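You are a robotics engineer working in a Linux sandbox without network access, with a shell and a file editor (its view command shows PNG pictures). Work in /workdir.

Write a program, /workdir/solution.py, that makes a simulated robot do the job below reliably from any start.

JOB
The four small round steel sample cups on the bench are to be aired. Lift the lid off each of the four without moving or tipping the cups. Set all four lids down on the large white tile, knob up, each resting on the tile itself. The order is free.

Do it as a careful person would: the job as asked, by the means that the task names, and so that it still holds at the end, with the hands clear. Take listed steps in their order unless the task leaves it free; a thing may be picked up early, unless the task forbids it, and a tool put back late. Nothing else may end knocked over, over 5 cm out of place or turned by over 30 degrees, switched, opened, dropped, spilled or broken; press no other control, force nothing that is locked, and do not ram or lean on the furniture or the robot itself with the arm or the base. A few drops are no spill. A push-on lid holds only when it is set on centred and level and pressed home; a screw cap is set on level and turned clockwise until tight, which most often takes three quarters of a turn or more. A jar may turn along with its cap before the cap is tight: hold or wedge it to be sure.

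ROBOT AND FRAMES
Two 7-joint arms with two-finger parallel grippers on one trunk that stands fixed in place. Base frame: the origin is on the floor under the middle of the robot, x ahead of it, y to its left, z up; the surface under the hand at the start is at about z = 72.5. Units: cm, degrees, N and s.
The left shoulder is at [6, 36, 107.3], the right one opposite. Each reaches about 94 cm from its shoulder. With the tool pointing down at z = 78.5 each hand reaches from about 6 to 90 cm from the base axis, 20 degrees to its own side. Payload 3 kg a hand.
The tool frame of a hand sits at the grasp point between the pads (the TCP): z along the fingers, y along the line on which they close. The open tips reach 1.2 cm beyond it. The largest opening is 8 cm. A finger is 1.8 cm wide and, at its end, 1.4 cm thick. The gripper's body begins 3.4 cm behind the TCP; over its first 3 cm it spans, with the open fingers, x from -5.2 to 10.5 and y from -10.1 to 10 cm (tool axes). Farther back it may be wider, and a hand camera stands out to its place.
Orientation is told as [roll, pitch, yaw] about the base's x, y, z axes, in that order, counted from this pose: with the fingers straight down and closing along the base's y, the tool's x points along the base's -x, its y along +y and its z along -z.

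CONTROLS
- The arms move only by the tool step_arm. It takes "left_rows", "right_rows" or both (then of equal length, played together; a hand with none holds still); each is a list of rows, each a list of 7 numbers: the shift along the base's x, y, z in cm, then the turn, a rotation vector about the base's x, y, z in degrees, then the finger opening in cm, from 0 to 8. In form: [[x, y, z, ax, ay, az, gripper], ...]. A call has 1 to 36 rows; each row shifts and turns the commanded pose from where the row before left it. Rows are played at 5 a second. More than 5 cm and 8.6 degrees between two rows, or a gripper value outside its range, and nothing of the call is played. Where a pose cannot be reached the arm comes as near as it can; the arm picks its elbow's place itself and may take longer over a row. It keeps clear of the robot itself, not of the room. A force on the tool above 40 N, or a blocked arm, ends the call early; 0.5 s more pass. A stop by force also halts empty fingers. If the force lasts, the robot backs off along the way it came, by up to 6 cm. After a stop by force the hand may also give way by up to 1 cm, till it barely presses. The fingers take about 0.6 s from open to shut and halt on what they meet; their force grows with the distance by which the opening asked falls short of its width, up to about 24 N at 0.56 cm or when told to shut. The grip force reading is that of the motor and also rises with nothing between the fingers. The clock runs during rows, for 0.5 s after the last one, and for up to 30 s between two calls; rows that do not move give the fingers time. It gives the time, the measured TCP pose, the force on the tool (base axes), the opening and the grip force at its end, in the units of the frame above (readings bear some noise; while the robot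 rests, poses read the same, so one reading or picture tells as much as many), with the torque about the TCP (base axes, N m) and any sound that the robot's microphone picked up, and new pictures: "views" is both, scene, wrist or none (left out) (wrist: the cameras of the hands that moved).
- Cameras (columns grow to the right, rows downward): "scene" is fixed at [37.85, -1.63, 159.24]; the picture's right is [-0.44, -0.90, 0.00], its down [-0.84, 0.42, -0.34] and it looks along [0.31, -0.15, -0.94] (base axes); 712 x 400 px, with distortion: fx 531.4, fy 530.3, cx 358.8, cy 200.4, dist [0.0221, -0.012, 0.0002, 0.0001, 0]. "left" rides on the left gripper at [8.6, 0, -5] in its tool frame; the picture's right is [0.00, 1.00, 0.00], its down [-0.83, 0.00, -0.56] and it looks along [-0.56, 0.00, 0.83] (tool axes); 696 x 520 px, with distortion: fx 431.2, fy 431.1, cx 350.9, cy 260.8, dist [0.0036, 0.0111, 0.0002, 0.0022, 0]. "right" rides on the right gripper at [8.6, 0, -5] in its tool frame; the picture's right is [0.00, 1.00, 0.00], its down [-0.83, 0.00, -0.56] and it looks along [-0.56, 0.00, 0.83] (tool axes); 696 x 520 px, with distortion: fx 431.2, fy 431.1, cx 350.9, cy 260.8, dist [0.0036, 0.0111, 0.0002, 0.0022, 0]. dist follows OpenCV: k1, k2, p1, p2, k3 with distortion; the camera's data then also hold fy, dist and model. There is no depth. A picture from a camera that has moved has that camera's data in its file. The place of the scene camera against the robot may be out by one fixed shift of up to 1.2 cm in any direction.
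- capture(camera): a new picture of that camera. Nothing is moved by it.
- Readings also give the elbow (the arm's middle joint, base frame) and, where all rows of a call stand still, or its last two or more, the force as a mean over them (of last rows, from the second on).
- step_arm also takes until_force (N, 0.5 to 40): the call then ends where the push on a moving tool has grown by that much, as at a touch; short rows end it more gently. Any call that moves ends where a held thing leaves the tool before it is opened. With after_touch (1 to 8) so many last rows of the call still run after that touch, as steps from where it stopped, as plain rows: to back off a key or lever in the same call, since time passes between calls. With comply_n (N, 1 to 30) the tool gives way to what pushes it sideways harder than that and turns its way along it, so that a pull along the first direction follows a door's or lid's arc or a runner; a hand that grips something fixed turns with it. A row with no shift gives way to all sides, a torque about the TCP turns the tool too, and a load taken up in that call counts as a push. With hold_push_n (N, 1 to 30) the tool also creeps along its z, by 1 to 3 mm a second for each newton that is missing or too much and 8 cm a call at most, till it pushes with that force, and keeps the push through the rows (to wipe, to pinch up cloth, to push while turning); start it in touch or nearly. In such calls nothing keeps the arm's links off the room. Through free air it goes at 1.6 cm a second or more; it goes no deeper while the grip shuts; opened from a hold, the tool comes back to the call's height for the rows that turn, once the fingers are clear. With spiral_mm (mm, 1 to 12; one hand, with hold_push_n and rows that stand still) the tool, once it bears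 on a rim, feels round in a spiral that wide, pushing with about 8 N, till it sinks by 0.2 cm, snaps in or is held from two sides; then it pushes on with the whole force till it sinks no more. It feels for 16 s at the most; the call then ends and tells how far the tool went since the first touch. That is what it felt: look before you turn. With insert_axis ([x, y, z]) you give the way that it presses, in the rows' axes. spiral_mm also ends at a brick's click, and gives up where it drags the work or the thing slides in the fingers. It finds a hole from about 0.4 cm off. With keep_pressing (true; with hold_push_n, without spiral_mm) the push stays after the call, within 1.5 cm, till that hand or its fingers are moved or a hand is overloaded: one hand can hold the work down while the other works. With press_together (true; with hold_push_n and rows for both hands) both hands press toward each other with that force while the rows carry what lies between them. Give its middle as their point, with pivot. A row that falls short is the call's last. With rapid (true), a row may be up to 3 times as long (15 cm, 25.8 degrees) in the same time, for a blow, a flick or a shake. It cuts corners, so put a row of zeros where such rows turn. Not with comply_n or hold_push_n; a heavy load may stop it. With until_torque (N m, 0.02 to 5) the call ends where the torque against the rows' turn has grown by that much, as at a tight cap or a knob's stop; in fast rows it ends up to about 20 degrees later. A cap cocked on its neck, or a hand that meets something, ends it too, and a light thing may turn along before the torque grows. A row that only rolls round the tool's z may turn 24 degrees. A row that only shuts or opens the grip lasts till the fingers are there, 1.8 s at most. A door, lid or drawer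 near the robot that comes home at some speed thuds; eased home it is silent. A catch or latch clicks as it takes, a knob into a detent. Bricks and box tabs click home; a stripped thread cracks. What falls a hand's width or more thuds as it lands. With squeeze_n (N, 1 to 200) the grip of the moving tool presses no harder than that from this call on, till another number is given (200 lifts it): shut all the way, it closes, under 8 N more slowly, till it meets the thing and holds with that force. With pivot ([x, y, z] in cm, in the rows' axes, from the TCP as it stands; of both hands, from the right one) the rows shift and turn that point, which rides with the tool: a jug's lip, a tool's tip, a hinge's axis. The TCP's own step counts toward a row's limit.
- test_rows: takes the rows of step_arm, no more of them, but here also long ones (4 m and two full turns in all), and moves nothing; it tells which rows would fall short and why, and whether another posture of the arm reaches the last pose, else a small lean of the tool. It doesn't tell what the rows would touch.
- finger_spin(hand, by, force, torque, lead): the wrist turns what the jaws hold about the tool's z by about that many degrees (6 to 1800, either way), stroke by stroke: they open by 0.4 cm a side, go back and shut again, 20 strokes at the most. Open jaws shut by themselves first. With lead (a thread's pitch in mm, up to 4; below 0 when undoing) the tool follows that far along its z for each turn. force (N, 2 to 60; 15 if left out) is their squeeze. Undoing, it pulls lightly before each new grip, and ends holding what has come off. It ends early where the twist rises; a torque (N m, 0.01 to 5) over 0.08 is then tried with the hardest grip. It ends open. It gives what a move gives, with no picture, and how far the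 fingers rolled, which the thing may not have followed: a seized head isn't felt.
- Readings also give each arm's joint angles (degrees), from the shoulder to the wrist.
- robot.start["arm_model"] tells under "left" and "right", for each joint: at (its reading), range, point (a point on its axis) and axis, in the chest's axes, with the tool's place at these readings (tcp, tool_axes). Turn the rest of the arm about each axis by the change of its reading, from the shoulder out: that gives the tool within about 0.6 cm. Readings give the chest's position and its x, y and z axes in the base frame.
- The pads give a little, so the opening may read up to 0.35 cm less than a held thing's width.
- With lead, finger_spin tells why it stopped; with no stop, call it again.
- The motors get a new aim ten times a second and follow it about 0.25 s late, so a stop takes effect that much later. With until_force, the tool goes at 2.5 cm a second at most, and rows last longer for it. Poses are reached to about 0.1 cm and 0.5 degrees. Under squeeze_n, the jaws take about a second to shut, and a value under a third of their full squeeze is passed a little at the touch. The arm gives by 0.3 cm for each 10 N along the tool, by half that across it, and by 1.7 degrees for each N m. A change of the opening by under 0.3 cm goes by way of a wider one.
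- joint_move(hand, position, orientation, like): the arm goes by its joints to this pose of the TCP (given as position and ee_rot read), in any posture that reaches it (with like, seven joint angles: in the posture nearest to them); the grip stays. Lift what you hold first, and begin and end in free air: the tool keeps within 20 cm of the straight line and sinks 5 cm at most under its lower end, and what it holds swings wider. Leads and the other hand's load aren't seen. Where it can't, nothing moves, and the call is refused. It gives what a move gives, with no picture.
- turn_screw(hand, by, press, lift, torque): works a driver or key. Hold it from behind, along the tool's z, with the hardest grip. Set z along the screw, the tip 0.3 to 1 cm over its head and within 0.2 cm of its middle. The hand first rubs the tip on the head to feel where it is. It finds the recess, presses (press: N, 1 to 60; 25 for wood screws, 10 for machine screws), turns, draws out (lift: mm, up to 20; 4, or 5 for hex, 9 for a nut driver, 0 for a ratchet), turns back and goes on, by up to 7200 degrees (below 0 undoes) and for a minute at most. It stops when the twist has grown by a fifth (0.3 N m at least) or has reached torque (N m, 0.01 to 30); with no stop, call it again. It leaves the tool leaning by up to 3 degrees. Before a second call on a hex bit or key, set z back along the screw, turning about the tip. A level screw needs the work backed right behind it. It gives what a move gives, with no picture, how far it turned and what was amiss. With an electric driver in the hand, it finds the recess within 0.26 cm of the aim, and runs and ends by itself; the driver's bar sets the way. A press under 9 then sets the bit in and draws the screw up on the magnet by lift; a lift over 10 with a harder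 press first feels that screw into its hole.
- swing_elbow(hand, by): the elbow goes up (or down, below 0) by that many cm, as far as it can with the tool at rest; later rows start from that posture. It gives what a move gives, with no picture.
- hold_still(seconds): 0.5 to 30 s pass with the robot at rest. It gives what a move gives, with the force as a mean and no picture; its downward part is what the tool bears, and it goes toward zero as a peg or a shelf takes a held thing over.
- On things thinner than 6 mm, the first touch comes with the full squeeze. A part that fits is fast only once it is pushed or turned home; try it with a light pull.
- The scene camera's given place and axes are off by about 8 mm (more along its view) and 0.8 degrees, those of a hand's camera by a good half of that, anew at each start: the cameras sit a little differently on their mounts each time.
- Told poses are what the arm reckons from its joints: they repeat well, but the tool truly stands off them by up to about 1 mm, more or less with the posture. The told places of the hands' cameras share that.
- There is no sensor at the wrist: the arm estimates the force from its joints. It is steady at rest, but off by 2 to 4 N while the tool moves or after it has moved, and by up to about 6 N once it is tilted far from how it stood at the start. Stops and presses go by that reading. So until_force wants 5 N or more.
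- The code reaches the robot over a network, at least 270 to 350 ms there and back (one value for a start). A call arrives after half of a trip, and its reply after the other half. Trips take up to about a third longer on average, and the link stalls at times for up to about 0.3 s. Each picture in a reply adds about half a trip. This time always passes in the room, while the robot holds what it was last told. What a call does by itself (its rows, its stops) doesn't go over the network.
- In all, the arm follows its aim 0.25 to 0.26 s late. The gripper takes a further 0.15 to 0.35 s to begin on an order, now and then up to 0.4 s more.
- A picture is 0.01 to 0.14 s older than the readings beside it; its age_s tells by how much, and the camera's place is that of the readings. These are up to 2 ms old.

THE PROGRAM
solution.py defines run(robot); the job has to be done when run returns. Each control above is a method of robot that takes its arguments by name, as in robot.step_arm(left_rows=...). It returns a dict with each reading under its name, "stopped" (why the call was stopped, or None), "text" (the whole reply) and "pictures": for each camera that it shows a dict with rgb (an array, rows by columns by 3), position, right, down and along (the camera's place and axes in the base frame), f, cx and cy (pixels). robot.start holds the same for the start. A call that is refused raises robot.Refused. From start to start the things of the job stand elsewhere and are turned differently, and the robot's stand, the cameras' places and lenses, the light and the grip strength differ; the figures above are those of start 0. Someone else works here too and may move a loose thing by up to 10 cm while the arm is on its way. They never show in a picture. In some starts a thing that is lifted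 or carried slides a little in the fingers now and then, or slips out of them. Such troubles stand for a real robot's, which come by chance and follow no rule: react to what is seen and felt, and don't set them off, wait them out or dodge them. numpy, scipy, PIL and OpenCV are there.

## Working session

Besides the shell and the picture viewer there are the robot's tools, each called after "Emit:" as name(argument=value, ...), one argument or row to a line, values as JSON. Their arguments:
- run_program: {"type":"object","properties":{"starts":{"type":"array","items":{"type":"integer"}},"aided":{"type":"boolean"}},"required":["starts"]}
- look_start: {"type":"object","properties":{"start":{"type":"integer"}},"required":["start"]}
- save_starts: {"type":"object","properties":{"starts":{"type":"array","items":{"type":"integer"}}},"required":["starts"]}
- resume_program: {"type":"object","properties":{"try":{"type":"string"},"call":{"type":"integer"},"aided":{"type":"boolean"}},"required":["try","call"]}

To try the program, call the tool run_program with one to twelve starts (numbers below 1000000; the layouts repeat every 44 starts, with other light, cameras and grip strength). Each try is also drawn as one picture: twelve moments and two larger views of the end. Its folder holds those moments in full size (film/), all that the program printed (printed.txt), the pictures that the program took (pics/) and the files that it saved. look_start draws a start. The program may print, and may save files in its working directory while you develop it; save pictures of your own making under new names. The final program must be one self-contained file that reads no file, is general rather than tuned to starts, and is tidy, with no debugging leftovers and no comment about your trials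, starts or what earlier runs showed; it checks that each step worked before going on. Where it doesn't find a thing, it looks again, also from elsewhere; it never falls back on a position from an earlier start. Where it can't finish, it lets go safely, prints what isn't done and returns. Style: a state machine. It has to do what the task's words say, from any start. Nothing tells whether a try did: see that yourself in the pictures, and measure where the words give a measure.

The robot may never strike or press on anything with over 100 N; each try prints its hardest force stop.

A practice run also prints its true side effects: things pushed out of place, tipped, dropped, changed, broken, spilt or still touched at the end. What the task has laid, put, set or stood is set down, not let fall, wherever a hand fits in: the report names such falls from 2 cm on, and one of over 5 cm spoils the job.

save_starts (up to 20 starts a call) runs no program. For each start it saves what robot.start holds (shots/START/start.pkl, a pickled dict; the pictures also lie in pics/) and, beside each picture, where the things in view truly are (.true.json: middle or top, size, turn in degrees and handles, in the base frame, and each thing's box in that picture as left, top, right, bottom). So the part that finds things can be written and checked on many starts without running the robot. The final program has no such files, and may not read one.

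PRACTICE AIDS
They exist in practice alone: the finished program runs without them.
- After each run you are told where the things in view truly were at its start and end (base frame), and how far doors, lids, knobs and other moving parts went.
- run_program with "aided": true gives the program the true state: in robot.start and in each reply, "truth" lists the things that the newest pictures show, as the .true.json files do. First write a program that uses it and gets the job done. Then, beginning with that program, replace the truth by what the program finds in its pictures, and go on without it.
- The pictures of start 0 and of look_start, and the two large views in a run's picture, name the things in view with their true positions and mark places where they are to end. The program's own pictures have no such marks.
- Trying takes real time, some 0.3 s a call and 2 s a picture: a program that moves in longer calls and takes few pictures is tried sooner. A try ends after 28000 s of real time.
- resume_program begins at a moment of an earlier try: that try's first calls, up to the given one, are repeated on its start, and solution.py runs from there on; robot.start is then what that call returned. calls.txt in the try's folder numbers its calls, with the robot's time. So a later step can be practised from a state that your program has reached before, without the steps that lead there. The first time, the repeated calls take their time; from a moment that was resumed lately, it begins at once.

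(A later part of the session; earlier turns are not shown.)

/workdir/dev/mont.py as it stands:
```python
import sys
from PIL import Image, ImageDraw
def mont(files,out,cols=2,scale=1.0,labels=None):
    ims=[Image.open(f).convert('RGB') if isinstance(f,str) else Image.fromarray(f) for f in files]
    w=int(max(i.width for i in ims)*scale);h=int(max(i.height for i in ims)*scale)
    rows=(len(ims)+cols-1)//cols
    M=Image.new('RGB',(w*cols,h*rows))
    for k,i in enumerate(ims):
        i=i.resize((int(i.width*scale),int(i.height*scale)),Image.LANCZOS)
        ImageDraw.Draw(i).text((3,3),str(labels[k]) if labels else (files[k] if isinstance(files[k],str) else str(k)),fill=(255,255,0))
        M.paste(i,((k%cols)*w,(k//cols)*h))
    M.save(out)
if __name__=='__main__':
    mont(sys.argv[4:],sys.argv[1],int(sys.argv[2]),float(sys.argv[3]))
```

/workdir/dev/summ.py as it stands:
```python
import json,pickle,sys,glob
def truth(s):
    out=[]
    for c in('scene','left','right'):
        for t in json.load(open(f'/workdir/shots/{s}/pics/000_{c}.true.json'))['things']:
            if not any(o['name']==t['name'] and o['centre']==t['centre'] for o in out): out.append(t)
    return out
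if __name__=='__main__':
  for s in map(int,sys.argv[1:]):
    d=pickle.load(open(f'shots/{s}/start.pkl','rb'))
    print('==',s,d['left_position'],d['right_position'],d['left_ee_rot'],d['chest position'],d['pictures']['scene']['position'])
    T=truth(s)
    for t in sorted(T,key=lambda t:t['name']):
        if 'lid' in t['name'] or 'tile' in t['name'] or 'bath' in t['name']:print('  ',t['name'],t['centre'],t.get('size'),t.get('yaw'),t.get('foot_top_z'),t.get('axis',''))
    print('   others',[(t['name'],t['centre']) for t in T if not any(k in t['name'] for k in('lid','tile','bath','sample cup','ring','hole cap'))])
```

View /workdir/dev/m1.png

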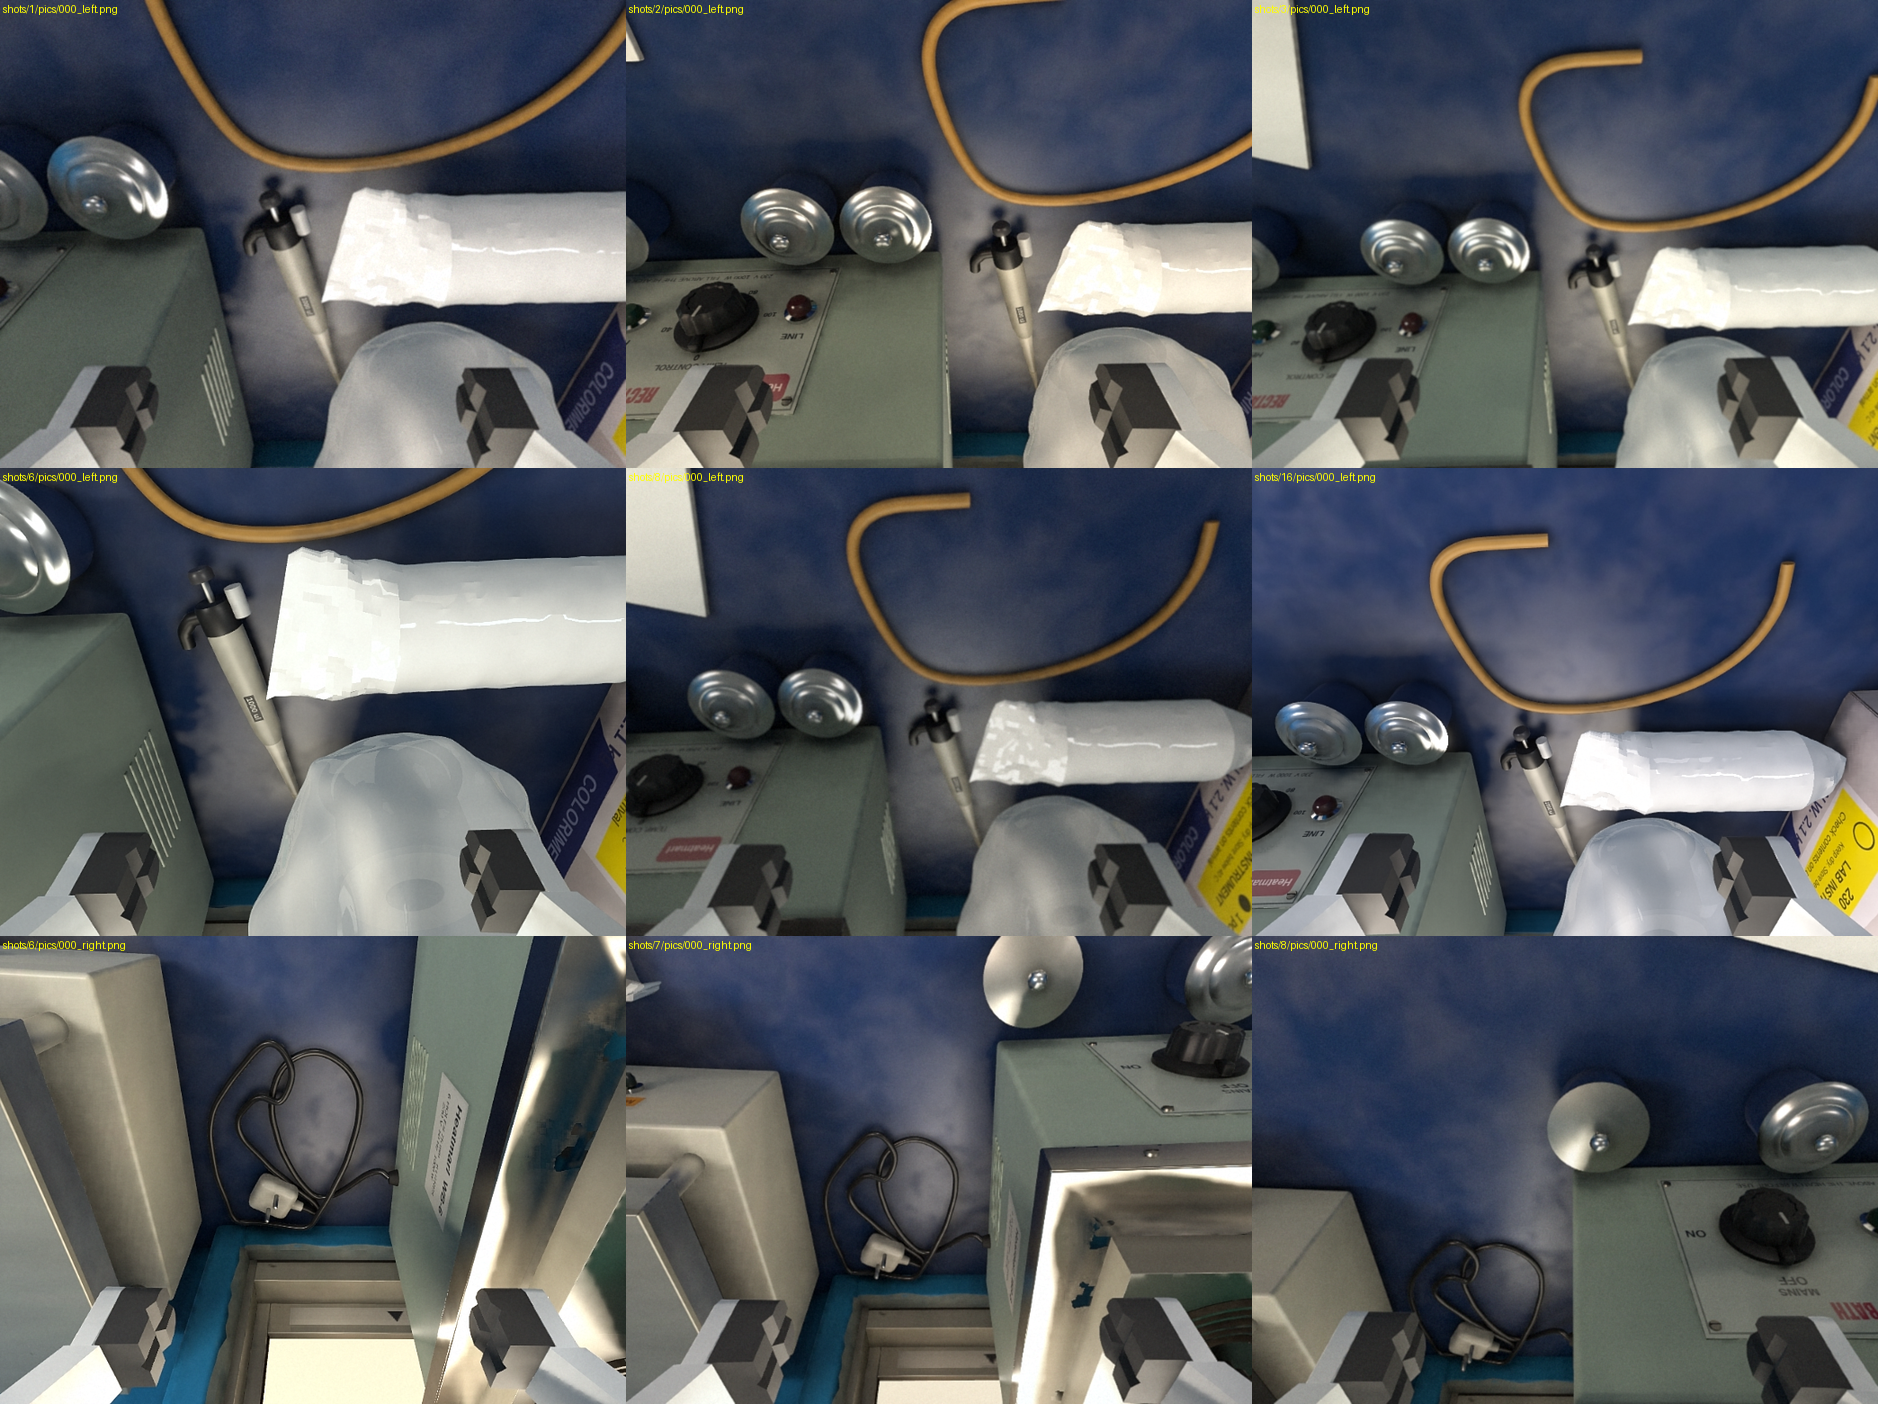

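```bash
cd /workdir; python dev/mont.py dev/m1.png 3 0.8 shots/{34,28,22}/pics/000_{scene,left,right}.png; python dev/summ.py 34 28 22; cat shots/*/pics/*.true.json | python -c "
import sys,re,json
names={}
import glob
for f in sorted(glob.glob('shots/*/pics/*.true.json')):
    for t in json.load(open(f))['things']:
        names.setdefault(t['name'],(f,t))
for n,(f,t) in names.items(): print(f.split('/')[1],{k:v for k,v in t.items() if k!='box'})
"
```

```text
== 34 [43.17, 51.48, 94.61] [48.41, 2.56, 90.89] [0.0, 0.0, 0.0] [0.0, 0.0, 107.3] [ 53.51  16.08 161.82]
   bath temperature dial [62.2, 50.2, 81.3] None None None [0.68, 0.73, 0.0]
   domed cup lid [51.6, 55.6, 77.6] [6.4, 6.4, 2.5] -45.0 [76.3, 78.8] 
   domed cup lid [56.6, 50.7, 77.6] [6.4, 6.4, 2.5] -22.0 [76.3, 78.8] 
   domed cup lid [66.7, 41.4, 77.6] [6.4, 6.4, 2.5] 24.0 [76.3, 78.8] 
   flat cup lid [76.2, 32.0, 77.6] [6.4, 6.4, 2.5] 70.0 [76.3, 78.8] 
   large white tile [58.7, 23.2, 72.8] [25.0, 13.0, 0.6] 133.0 [72.5, 73.1] 
   others [('pipette plunger', [46.9, 63.2, 73.8]), ('amber rubber tube', [37.3, 61.4, 72.9]), ('pipette', [53.6, 73.2, 73.3])]
== 28 [61.37, 28.41, 96.85] [49.73, -22.93, 90.92] [0.0, 0.1, 0.0] [-0.0, -0.0, 107.3] [ 13.99  10.81 164.35]
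   bath mains switch [54.9, -6.4, 81.3] None None None [1.0, 0.03, 0.0]
   domed cup lid [50.8, 17.8, 77.6] [6.4, 6.4, 2.5] -90.0 [76.3, 78.8] 
   domed cup lid [50.9, 10.8, 77.6] [6.4, 6.4, 2.5] -67.0 [76.3, 78.8] 
   domed cup lid [51.4, -2.9, 77.6] [6.4, 6.4, 2.5] -21.0 [76.3, 78.8] 
   flat cup lid [51.5, -16.3, 77.6] [6.4, 6.4, 2.5] 25.0 [76.3, 78.8] 
   large white tile [35.4, 4.7, 72.8] [25.0, 13.0, 0.6] -101.0 [72.5, 73.1] 
   others [('white carrier bag', [71.8, 38.8, 81.4])]
== 22 [66.73, 19.86, 96.6] [51.95, -31.78, 92.73] [0.0, 0.0, 0.0] [-0.0, -0.01, 107.32] [ 32.32 -11.4  168.52]
   domed cup lid [55.8, 12.8, 77.6] [6.4, 6.4, 2.5] -90.0 [76.3, 78.8] 
   domed cup lid [55.9, 5.8, 77.6] [6.4, 6.4, 2.5] -67.0 [76.3, 78.8] 
   domed cup lid [56.4, -7.9, 77.6] [6.4, 6.4, 2.5] -21.0 [76.3, 78.8] 
   flat cup lid [56.5, -21.3, 77.6] [6.4, 6.4, 2.5] 25.0 [76.3, 78.8] 
   large white tile [37.2, -14.6, 72.8] [25.0, 13.0, 0.6] 105.0 [72.5, 73.1] 
   others [('white carrier bag', [76.8, 33.8, 81.4]), ('pipette', [69.6, 23.8, 73.3]), ('pipette plunger', [57.8, 21.5, 73.8])]
0 {'name': 'domed cup lid', 'centre': [70.8, 7.8, 77.6], 'size': [6.4, 6.4, 2.5], 'yaw': -90.0, 'tilt': 0, 'foot_top_z': [76.3, 78.8]}
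0 {'name': 'large white tile', 'centre': [57.4, -28.1, 72.8], 'size': [25.0, 13.0, 0.6], 'yaw': -90.0, 'tilt': 0, 'foot_top_z': [72.5, 73.1]}
0 {'name': 'flat cup lid', 'centre': [71.5, -26.3, 77.6], 'size': [6.4, 6.4, 2.5], 'yaw': 25.0, 'tilt': 0, 'foot_top_z': [76.3, 78.8]}
0 {'name': 'steel sample cup', 'centre': [71.5, -26.3, 74.6], 'size': [6.2, 5.9, 4.1], 'yaw': 25.0, 'tilt': 0, 'foot_top_z': [72.5, 76.6]}
0 {'name': 'bath mains switch', 'centre': [74.9, -16.4, 81.3], 'handles': [[74.4, -16.4, 81.3]], 'moves': 'turns', 'axis': [1.0, 0.03, 0.0], 'pivot': [76.0, -16.3, 81.3], 'now': 0.0, 'shut_open': [0.0, 90.0]}
0 {'name': 'amber rubber tube', 'centre': [64.8, 22.1, 72.9], 'corners': [[66.7, 33.2, 72.9], [58.3, 35.9, 72.9], [57.9, 12.1, 72.9], [69.1, 14.8, 72.9]], 'top_z': 72.9}
0 {'name': 'bath temperature dial', 'centre': [74.5, -3.5, 81.3], 'handles': [[74.0, -3.5, 81.3]], 'moves': 'turns', 'axis': [1.0, 0.03, 0.0], 'pivot': [75.5, -3.5, 81.3], 'now': 0.0, 'shut_open': [0.0, 260.0]}
0 {'name': 'knobbed hole cap', 'centre': [84.8, 3.2, 95.6], 'size': [4.0, 3.8, 1.9], 'yaw': -89.0, 'tilt': 0, 'foot_top_z': [94.7, 96.5]}
0 {'name': 'pipette plunger', 'centre': [72.8, 16.5, 73.8], 'handles': [[72.5, 16.5, 73.8]], 'moves': 'slides', 'axis': [0.97, 0.25, -0.02], 'now': -0.0, 'shut_open': [0.0, 1.2]}
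0 {'name': 'wide steel ring', 'centre': [84.8, 3.2, 95.0], 'size': [8.9, 8.5, 0.7], 'yaw': -89.0, 'tilt': 0, 'foot_top_z': [94.7, 95.3]}
0 {'name': 'narrow steel ring', 'centre': [84.8, 3.2, 95.0], 'size': [6.4, 6.1, 0.7], 'yaw': -89.0, 'tilt': 0, 'foot_top_z': [94.7, 95.3]}
1 {'name': 'pipette', 'centre': [79.6, 18.8, 73.3], 'size': [21.9, 5.9, 2.5], 'yaw': 15.0, 'tilt': 18, 'foot_top_z': [70.9, 75.6]}
1 {'name': 'bagged buffer salt bottle', 'centre': [70.3, 32.2, 75.8], 'size': [24.7, 9.0, 6.7], 'yaw': -88.0, 'tilt': 0, 'foot_top_z': [72.5, 79.2]}
1 {'name': 'white carrier bag', 'centre': [86.8, 28.8, 81.4], 'corners': [[95.0, 35.0, 78.3], [82.9, 38.5, 77.1], [79.6, 23.2, 77.9], [94.7, 23.6, 82.8]], 'top_z': 99.3}
11 {'name': 'black vial cap', 'centre': [67.1, 50.9, 77.0], 'size': [3.3, 3.3, 1.8], 'yaw': -90.0, 'tilt': 0, 'foot_top_z': [76.1, 77.9]}
11 {'name': 'glass sample vial', 'centre': [67.1, 50.9, 75.0], 'size': [2.9, 2.9, 5.1], 'yaw': -90.0, 'tilt': 0, 'foot_top_z': [72.5, 77.6]}
15 {'name': 'napkin pack', 'centre': [76.9, -57.7, 77.6], 'size': [31.3, 19.6, 10.1], 'yaw': -80.0, 'tilt': 0, 'foot_top_z': [72.5, 82.6]}
21 {'name': 'green vial box', 'centre': [90.7, -4.9, 100.8], 'size': [8.8, 10.2, 10.9], 'yaw': -124.0, 'tilt': 0, 'foot_top_z': [95.3, 106.2]}
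7 {'name': 'vial box lid', 'centre': [70.7, -4.9, 106.8], 'handles': [[66.7, -2.3, 107.1]], 'moves': 'turns', 'axis': [-0.83, 0.55, 0.0], 'pivot': [73.1, -1.2, 106.3], 'now': -0.0, 'shut_open': [0.0, 160.0]}
```

View /workdir/dev/m1.png

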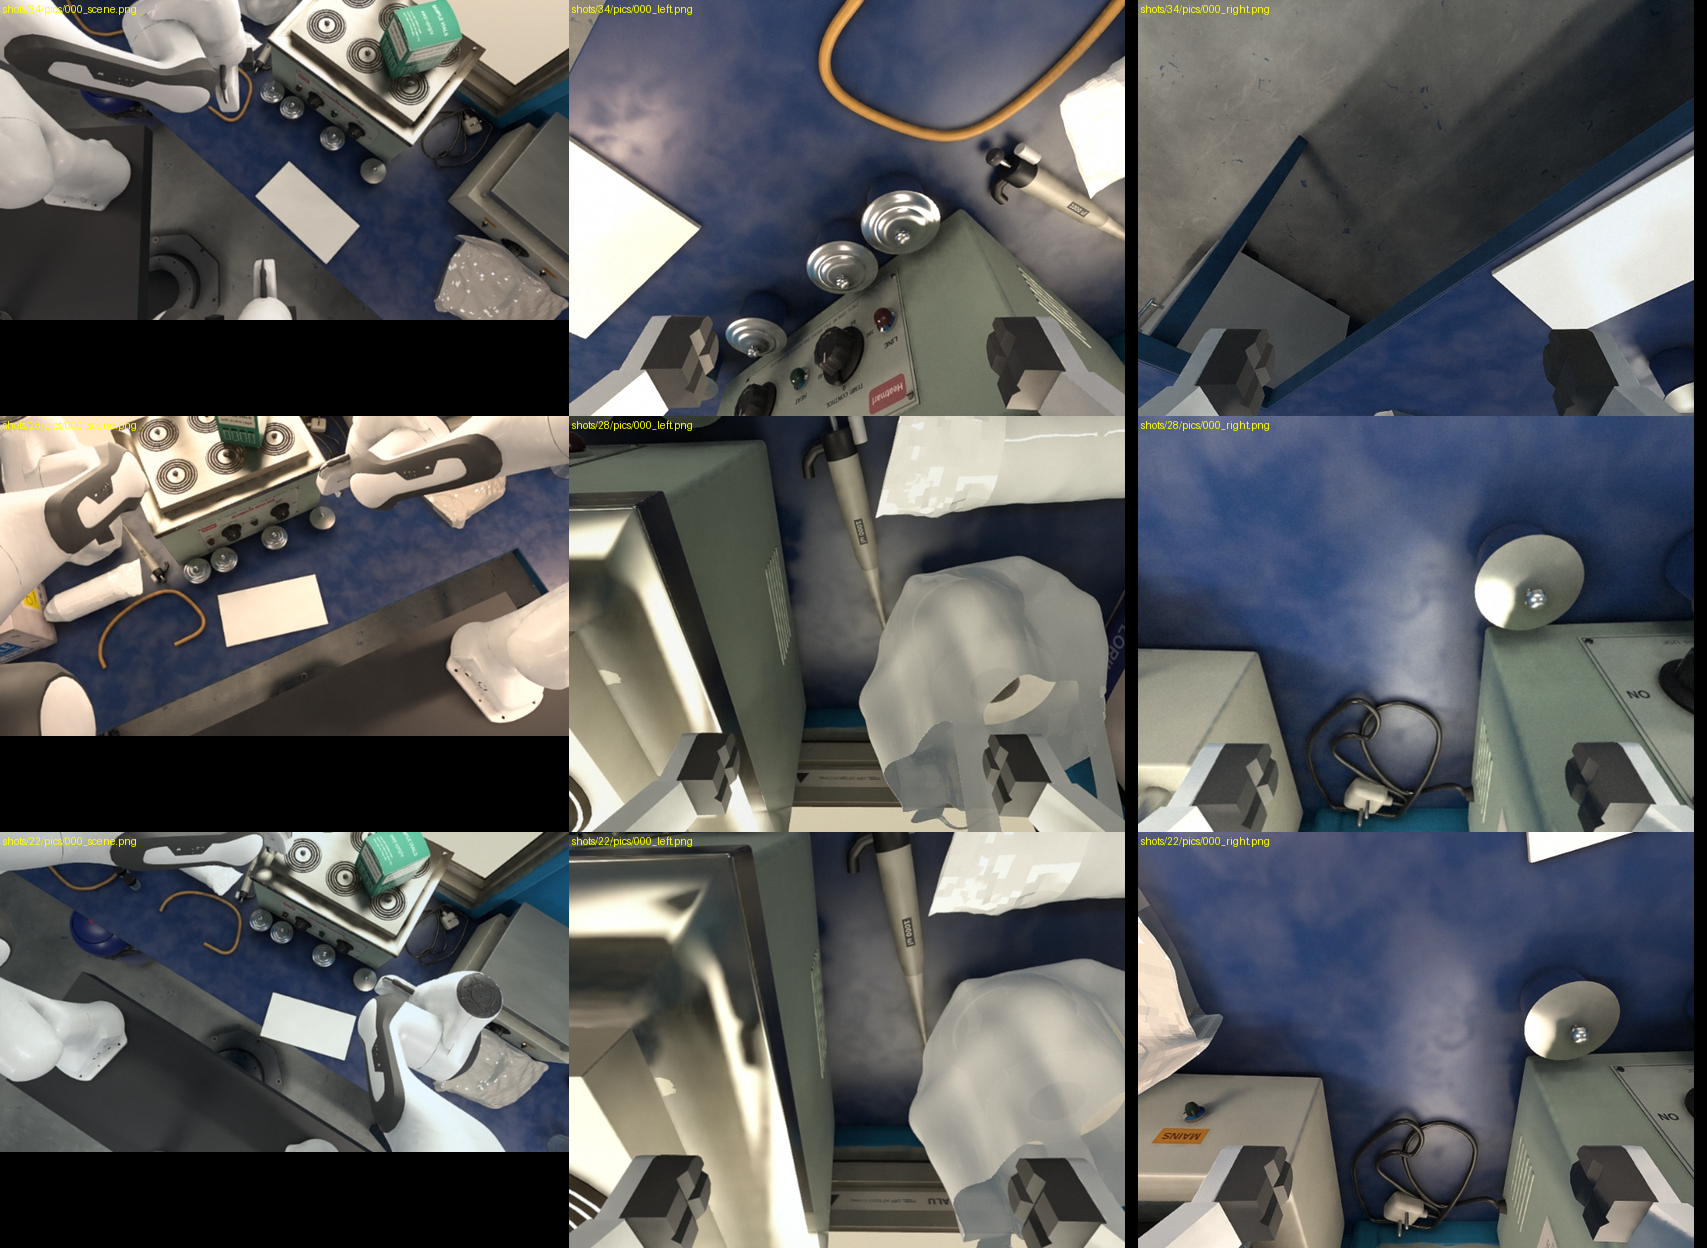

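```bash
cd /workdir; cat > dev/lib.py <<'E'
import numpy as np, pickle
from scipy.spatial.transform import Rotation as Rot
R0=np.diag([-1.,1,-1])
def ori(roll,pitch,yaw): return Rot.from_euler('xyz',[roll,pitch,yaw],degrees=True)
class B:
    def __init__(s,robot):
        s.r=robot; s.last=dict(robot.start); s.grip={h:min(8,robot.start[h+'_gripper_width']) for h in('left','right')}; s.log=[]
    def upd(s,res):
        s.last.update(res); return res
    def pose(s,h): return np.array(s.last[h+'_position']),ori(*s.last[h+'_ee_rot'])
    def go(s,h,p,o=None,g=None,step=4,**kw):
        p0,r0=s.pose(h); r=r0 if o is None else ori(*o)
        if g is not None: s.grip[h]=g
        d=np.array(p)-p0; w=(r*r0.inv()).as_rotvec(degrees=True)
        n=int(max(1,np.ceil(np.linalg.norm(d)/step),np.ceil(np.linalg.norm(w)/7)))
        rows=[[*map(float,d/n),*map(float,w/n),s.grip[h]]]*n
        res=s.upd(s.r.step_arm(**{h+'_rows':rows},**kw))
        print('go',h,np.round(p,2),o,'->',res[h+'_position'],res[h+'_ee_rot'],res[h+'_contact_force'],res[h+'_gripper_width'],res[h+'_gripper_force'],res['stopped'])
        return res
    def snap(s,c,tag=''):
        res=s.r.capture(camera=c); s.upd(res)
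        s.log.append(dict(tag=tag,cam=c,pic=res['pictures'][c],read={k:v for k,v in s.last.items() if k not in('pictures','arm_model')}))
        return res
    def save(s): pickle.dump(s.log,open('log.pkl','wb'))
E
cat dev/lib.py > solution.py; cat >> solution.py <<'E'
def run(robot):
    b=B(robot)
    T=robot.start['truth']
    print(type(T), T if not isinstance(T,list) else T[0])
    r=b.go('right',[50,-15.2,84],[0,0,0]); print(r['text'])
    r=b.snap('right','tile8'); print(r['text'], list(r))
    for g in (3,0):
        b.go('right',[50,-15.2,84],[0,0,0],g); b.upd(robot.hold_still(seconds=1)); b.snap('right',f'tile{g}')
    b.go('right',[46,-15.2,78],[0,0,0],3);b.upd(robot.hold_still(seconds=1)); b.snap('right','low3')
    b.go('right',[45,-15.2,77.5],[0,-25,0],3); b.snap('right','low3tilt')
    b.go('right',[60,-7.9,83],[0,-25,0],3); b.snap('right','lid')
    b.go('right',[63.5,-7.9,82],[0,-30,0],3,until_force=8); b.snap('right','lid')
    b.go('right',[58,-7.9,80],[0,-35,0],8); b.snap('right','lidside')
    b.go('right',[58,-21.3,80],[0,-35,0],8); b.snap('right','lidside')
    b.go('right',[63.5,-21.3,82],[0,-30,0],8); b.snap('right','lid')
    b.go('right',[58,-21.3,84],[0,0,0],8); b.snap('right','lid')
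    b.go('right',[58,-7.9,84],[0,0,0],8); b.snap('right','lid')
    b.go('right',[50,-7.9,100],[0,0,0],8); b.snap('right','over')
    b.go('right',[50,-7.9,100],[0,-25,0],8); b.snap('right','over')
    b.go('right',[50,-20,100],[0,-40,0],8); b.snap('right','over')
    b.go('right',[45,-15,92],[0,0,0],3)
    b.go('left',[45,22,100],[0,0,0])
    b.go('left',[45,22,100],[0,-50,-90]); b.snap('left','hand'); b.snap('scene')
    b.go('right',[45,-15,92],[0,0,90],3); b.snap('left','hand')
    b.go('right',[45,-15,92],[0,0,45],3); b.snap('left','hand')
    print(robot.test_rows(right_rows=[[30,30,-10,0,0,0,8],[20,20,0,0,0,0,8]]))
    print(robot.test_rows(right_rows=[[10,0,0,0,0,0,8]]))
    b.save()
E
```

```text
(no output)
```

Emit:
run_program(
  starts=[2],
  aided=true,
)

```text
start 2: the program ran to its end; ended at 57 s after 44 calls; force stops 0; side effects: none; picture: runs/004_start2/film.png
truly, at the start (base frame, cm): domed cup lid middle [65.8, 12.8, 77.6], turned -90.0 degrees; large white tile middle [49.5, -15.2, 72.8], turned -87.0 degrees; domed cup lid middle [65.9, 5.8, 77.6], turned -67.0 degrees; domed cup lid middle [66.4, -7.9, 77.6], turned -21.0 degrees; flat cup lid middle [66.5, -21.3, 77.6], turned 25.0 degrees; knobbed hole cap middle [79.8, 8.2, 95.6], turned -89.0 degrees; wide steel ring middle [79.8, 8.2, 95.0], turned -89.0 degrees; narrow steel ring middle [79.8, 8.2, 95.0], turned -89.0 degrees; steel sample cup middle [65.8, 12.8, 74.6], turned -90.0 degrees; bath temperature dial middle [69.5, 1.5, 81.3], turned to 0.0 degrees (shut 0.0, open 260.0); pipette plunger middle [67.8, 21.5, 73.8], slid to -0.0 (shut 0.0, open 1.2); steel sample cup middle [65.9, 5.8, 74.6], turned -67.0 degrees; amber rubber tube middle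 [59.8, 27.1, 72.9]; steel sample cup middle [66.5, -21.3, 74.6], turned 25.0 degrees; pipette middle [79.6, 23.8, 73.3], turned 15.0 degrees; knobbed hole cap middle [80.0, -3.2, 95.6], turned -89.0 degrees
truly, at the end (base frame, cm): domed cup lid middle [65.8, 12.8, 77.6], turned -90.0 degrees; large white tile middle [49.5, -15.2, 72.8], turned -87.0 degrees; domed cup lid middle [65.9, 5.8, 77.6], turned -67.0 degrees; domed cup lid middle [66.4, -7.9, 77.6], turned -21.0 degrees; flat cup lid middle [66.5, -21.3, 77.6], turned 25.0 degrees; bath mains switch middle [69.9, -11.4, 81.3], turned to 0.0 degrees (shut 0.0, open 90.0); steel sample cup middle [66.5, -21.3, 74.6], turned 25.0 degrees; steel sample cup middle [66.4, -7.9, 74.6], turned -21.0 degrees; bath temperature dial middle [69.5, 1.5, 81.3], turned to 0.0 degrees (shut 0.0, open 260.0); amber rubber tube middle [59.8, 27.1, 72.9]; steel sample cup middle [65.9, 5.8, 74.6], turned -67.0 degrees; steel sample cup middle [65.8, 12.8, 74.6], turned -90.0 degrees; pipette plunger middle [67.8, 21.5, 73.8], slid to -0.0 (shut 0.0, open 1.2); narrow steel ring middle [80.2, -14.5, 95.0], turned -89.0 degrees; wide steel ring middle [80.2, -14.5, 95.0], turned -89.0 degrees; knobbed hole cap middle [80.2, -14.5, 95.6], turned -89.0 degrees
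truly, parts that move: bath temperature dial turns from 0 (shut) to 260 (open) degrees: 0 at the start, 0 to 0 on the way, 0 at the end; pipette plunger slides from 0 (shut) to 12 (open) mm: -0 at the start, -0 to -0 on the way, -0 at the end; bath mains switch turns from 0 (shut) to 90 (open) degrees: 0 at the start, 0 to 0 on the way, 0 at the end
, 'text': 'every row is in reach', 'every row is in reach': '', 'truth': [{'name': 'domed cup lid', 'centre': [65.8, 12.8, 77.6], 'size': [6.4, 6.4, 2.5], 'yaw': -90.0, 'tilt': 0, 'foot_top_z': [76.3, 78.8]}, {'name': 'large white tile', 'centre': [49.5, -15.2, 72.8], 'size': [25.0, 13.0, 0.6], 'yaw': -87.0, 'tilt': 0, 'foot_top_z': [72.5, 73.1]}, {'name': 'domed cup lid', 'centre': [65.9, 5.8, 77.6], 'size': [6.4, 6.4, 2.5], 'yaw': -67.0, 'tilt': 0, 'foot_top_z': [76.3, 78.8]}, {'name': 'domed cup lid', 'centre': [66.4, -7.9, 77.6], 'size': [6.4, 6.4, 2.5], 'yaw': -21.0, 'tilt': 0, 'foot_top_z': [76.3, 78.8]}, {'name': 'flat cup lid', 'centre': [66.5, -21.3, 77.6], 'size': [6.4, 6.4, 2.5], 'yaw': 25.0, 'tilt': 0, 'foot_top_z': [76.3, 78.8]}, {'name': 'bath mains switch', 'centre': [69.9, -11.4, 81.3], 'handles': [[69.4, -11.4, 81.3]], 'moves': 'turns', 'axis': [1.0, 0.03, 0.0], 'pivot': [71.0, -11.4, 81.3], 'now': 0.0, 'shut_open': [0.0, 90.0]}, {'name': 'steel sample cup', 'centre': [66.5, -21.3, 74.6], 'size': [6.2, 5.9, 4.1], 'yaw': 25.0, 'tilt': 0, 'foot_top_z': [72.5, 76.6]}, {'name': 'steel sample cup', 'centre': [66.4, -7.9, 74.6], 'size': [6.2, 5.9, 4.1], 'yaw': -21.0, 'tilt': 0, 'foot_top_z': [72.5, 76.6]}, {'name': 'bath temperature dial', 'centre': [69.5, 1.5, 81.3], 'handles': [[69.0, 1.5, 81.3]], 'moves': 'turns', 'axis': [1.0, 0.03, 0.0], 'pivot': [70.5, 1.5, 81.3], 'now': 0.0, 'shut_open': [0.0, 260.0]}, {'name':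 'amber rubber tube', 'centre': [59.8, 27.1, 72.9], 'corners': [[61.7, 38.2, 72.9], [53.3, 40.9, 72.9], [52.9, 17.1, 72.9], [64.1, 19.8, 72.9]], 'top_z': 72.9}, {'name': 'steel sample cup', 'centre': [65.9, 5.8, 74.6], 'size': [6.2, 5.9, 4.1], 'yaw': -67.0, 'tilt': 0, 'foot_top_z': [72.5, 76.6]}, {'name': 'steel sample cup', 'centre': [65.8, 12.8, 74.6], 'size': [6.2, 5.9, 4.1], 'yaw': -90.0, 'tilt': 0, 'foot_top_z': [72.5, 76.6]}, {'name': 'pipette plunger', 'centre': [67.8, 21.5, 73.8], 'handles': [[67.5, 21.4, 73.8]], 'moves': 'slides', 'axis': [0.97, 0.25, -0.02], 'now': -0.0, 'shut_open': [0.0, 1.2]}, {'name': 'narrow steel ring', 'centre': [80.2, -14.5, 95.0], 'size': [6.4, 6.1, 0.7], 'yaw': -89.0, 'tilt': 0, 'foot_top_z': [94.7, 95.3]}, {'name': 'wide steel ring', 'centre': [80.2, -14.5, 95.0], 'size': [8.9, 8.5, 0.7], 'yaw': -89.0, 'tilt': 0, 'foot_top_z': [94.7, 95.3]}, {'name': 'knobbed hole cap', 'centre': [80.2, -14.5, 95.6], 'size': [4.0, 3.8, 1.9], 'yaw': -89.0, 'tilt': 0, 'foot_top_z': [94.7, 96.5]}], 'pictures': {}}
```

```bash
cd /workdir/runs/004_start2; ls . pics; cut -c1-700 printed.txt; cd /workdir; python - <<'E'
import sys,pickle; sys.path.insert(0,'dev')
from mont import mont
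L=pickle.load(open('runs/004_start2/log.pkl','rb'))
mont([l['pic']['rgb'] for l in L[:9]],'dev/m1.png',3,0.9,[f"{i} {l['tag']}" for i,l in enumerate(L[:9])])
mont([l['pic']['rgb'] for l in L[9:]],'dev/m2.png',3,0.9,[f"{i+9} {l['tag']}" for i,l in enumerate(L[9:])])
E
```

```text
.:
calls.txt
film
film.png
log.pkl
pics
printed.txt
solution.py

pics:
000_left.json
000_left.png
000_right.json
000_right.png
000_scene.json
000_scene.png
002_right.json
002_right.png
006_right.json
006_right.png
009_right.json
009_right.png
013_right.json
013_right.png
015_right.json
015_right.png
018_right.json
018_right.png
020_right.json
020_right.png
023_right.json
023_right.png
025_right.json
025_right.png
027_right.json
027_right.png
030_right.json
030_right.png
032_right.json
032_right.png
034_right.json
034_right.png
037_right.json
037_right.png
039_right.json
039_right.png
045_left.json
045_left.png
046_scene.json
046_scene.png
048_left.json
048_left.png
051_left.json
051_left.png
<class 'list'> {'name': 'domed cup lid', 'centre': [65.8, 12.8, 77.6], 'size': [6.4, 6.4, 2.5], 'yaw': -90.0, 'tilt': 0, 'foot_top_z': [76.3, 78.8]}
go right [ 50.  -15.2  84. ] [0, 0, 0] -> [49.97, -15.18, 84.02] [-0.1, 0.0, -0.1] [-0.1, -1.0, 1.0] 8.0 0.0 None
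time_s: 1.9
left_position: [59.09, 16.57, 95.16]
left_ee_rot: [0.0, 0.1, 0.0]
left_contact_force: [-0.7, -1.8, -1.9]
left_ft_torque: [0.27, 0.0, -0.08]
left_gripper_width: 8.0
left_gripper_force: 0.1
left_joint angles: [15.1, 11.6, 5.2, 122.5, -1.5, 46.1, 21.1]
left_elbow: [19.7, 31.51, 136.6]
right_position: [49.97, -15.18, 84.02]
right_ee_rot: [-0.1, 0.0, -0.1]
right_contact_force: [-0.1, -1.0, 1.0]
right_ft_torque: [0.11, -0.17, -0.04]
right_gripper_width: 8.0
right_gripper_force: 0.0
right_joint angles: [17.8, 14.6, 7.0, 140.0, -4.2, 25.6, 28.5]
right_elbow: [20.8, -30.21, 135.82]
right joints allow a turn about the tool's z of: [130.0, -280.0]
chest position: [0.02, 0.01, 107.3]
chest axes: [[1.0, 0.0001, -0.0001], [-0.0001, 1.0, -0.0001], [0.0001, 0.0001, 1.0]]
taken ['stopped', 'text', 'taken', 'truth', 'pictures']
go right [ 50.  -15.2  84. ] [0, 0, 0] -> [50.01, -15.17, 84.0] [0.0, 0.0, -0.1] [-1.0, -0.1, 0.8] 2.96 0.0 None
go right [ 50.  -15.2  84. ] [0, 0, 0] -> [50.03, -15.26, 84.0] [0.0, 0.0, -0.1] [-1.2, -0.2, 0.4] 0.0 25.0 None
go right [ 46.  -15.2  78. ] [0, 0, 0] -> [45.93, -15.19, 78.07] [0.0, 0.0, 0.4] [-0.6, 0.6, 1.9] 3.0 0.0 None
go right [ 45.  -15.2  77.5] [0, -25, 0] -> [45.01, -15.13, 77.46] [0.5, -25.0, -0.3] [-1.1, -1.5, 0.4] 3.0 0.1 None
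go right [60.  -7.9 83. ] [0, -25, 0] -> [60.07, -7.88, 83.07] [-0.3, -24.9, 0.1] [-1.7, -0.7, 2.9] 3.0 0.0 None
go right [63.5 -7.9 82. ] [0, -30, 0] -> [63.44, -7.89, 81.98] [-0.3, -30.0, 0.1] [-1.0, -2.3, 0.0] 3.0 0.1 None
go right [58.  -7.9 80. ] [0, -35, 0] -> [58.03, -7.96, 79.97] [0.1, -35.0, 0.0] [-1.2, -0.6, 1.3] 8.0 0.0 None
go right [ 58.  -21.3  80. ] [0, -35, 0] -> [57.99, -21.29, 80.01] [0.2, -35.0, 0.1] [-2.1, -0.8, 1.5] 8.0 0.1 None
go right [ 63.5 -21.3  82. ] [0, -30, 0] -> [63.52, -21.34, 82.02] [-0.1, -30.2, 0.0] [-1.5, -0.4, -0.3] 8.0 0.1 None
go right [ 58.  -21.3  84. ] [0, 0, 0] -> [58.01, -21.34, 83.95] [0.0, -0.2, 0.0] [-0.7, -0.7, 0.8] 8.0 0.0 None
go right [58.  -7.9 84. ] [0, 0, 0] -> [58.02, -7.85, 84.03] [-0.3, 0.3, -0.2] [-0.2, -2.0, 1.6] 8.0 0.0 None
go right [ 50.   -7.9 100. ] [0, 0, 0] -> [50.03, -7.94, 99.88] [0.1, -0.3, 0.0] [-0.7, -1.3, 0.6] 8.0 0.2 None
go right [ 50.   -7.9 100. ] [0, -25, 0] -> [49.93, -7.83, 100.12] [0.4, -24.7, 0.0] [-0.7, -1.1, 1.1] 8.0 0.0 None
go right [ 50 -20 100] [0, -40, 0] -> [50.03, -20.0, 99.91] [-0.1, -39.9, 0.1] [-1.1, -0.7, 3.4] 8.0 0.0 None
go right [ 45 -15  92] [0, 0, 0] -> [45.0, -14.99, 92.06] [-0.1, -0.1, 0.0] [0.6, 0.0, 2.0] 2.96 0.1 None
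go left [ 45  22 100] [0, 0, 0] -> [45.04, 21.98, 99.86] [0.0, -0.1, 0.0] [-0.4, 2.4, -0.6] 8.0 0.1 None
go left [ 45  22 100] [0, -50, -90] -> [44.92, 22.03, 100.14] [0.1, -50.1, -90.4] [0.4, 1.2, -2.3] 8.0 0.1 None
go right [ 45 -15  92] [0, 0, 90] -> [44.98, -15.06, 92.03] [-0.3, 0.2, 90.1] [0.9, -0.4, 1.2] 2.96 0.0 None
go right [ 45 -15  92] [0, 0, 45] -> [45.0, -14.96, 92.06] [0.2, 0.0, 44.8] [0.0, -0.1, 1.0] 2.96 0.1 None
{'stopped': None, 'text': 'right hand would fall short: row 1, 2 (row 1: the arm is stretched; short by 5.4 cm and 0.0 degrees; no clear posture reaches the last pose from here)', 'right hand would fall short': 'row 1, 2 (row 1: the arm is stretched; short by 5.4 cm and 0.0 degrees; no clear posture reaches the last pose from here)', 'truth': [{'name': 'domed cup lid', 'centre': [65.8, 12.8, 77.6], 'size': [6.4, 6.4, 2.5], 'yaw': -90.0, 'tilt': 0, 'foot_top_z': [76.3, 78.8]}, {'name': 'large white tile', 'centre': [49.5, -15.2, 72.8], 'size': [25.0, 13.0, 0.6], 'yaw': -87.0, 'tilt': 0, 'foot_top_z': [72.5, 73.1]}, {'name': 'domed cup lid', 'centre': [65.9, 5.8, 77.6], 'size': [6.4, 6.4, 2.5]
{'stopped': None, 'text': 'every row is in reach', 'every row is in reach': '', 'truth': [{'name': 'domed cup lid', 'centre': [65.8, 12.8, 77.6], 'size': [6.4, 6.4, 2.5], 'yaw': -90.0, 'tilt': 0, 'foot_top_z': [76.3, 78.8]}, {'name': 'large white tile', 'centre': [49.5, -15.2, 72.8], 'size': [25.0, 13.0, 0.6], 'yaw': -87.0, 'tilt': 0, 'foot_top_z': [72.5, 73.1]}, {'name': 'domed cup lid', 'centre': [65.9, 5.8, 77.6], 'size': [6.4, 6.4, 2.5], 'yaw': -67.0, 'tilt': 0, 'foot_top_z': [76.3, 78.8]}, {'name': 'domed cup lid', 'centre': [66.4, -7.9, 77.6], 'size': [6.4, 6.4, 2.5], 'yaw': -21.0, 'tilt': 0, 'foot_top_z': [76.3, 78.8]}, {'name': 'flat cup lid', 'centre':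 [66.5, -21.3, 77.6], 'size': [
```

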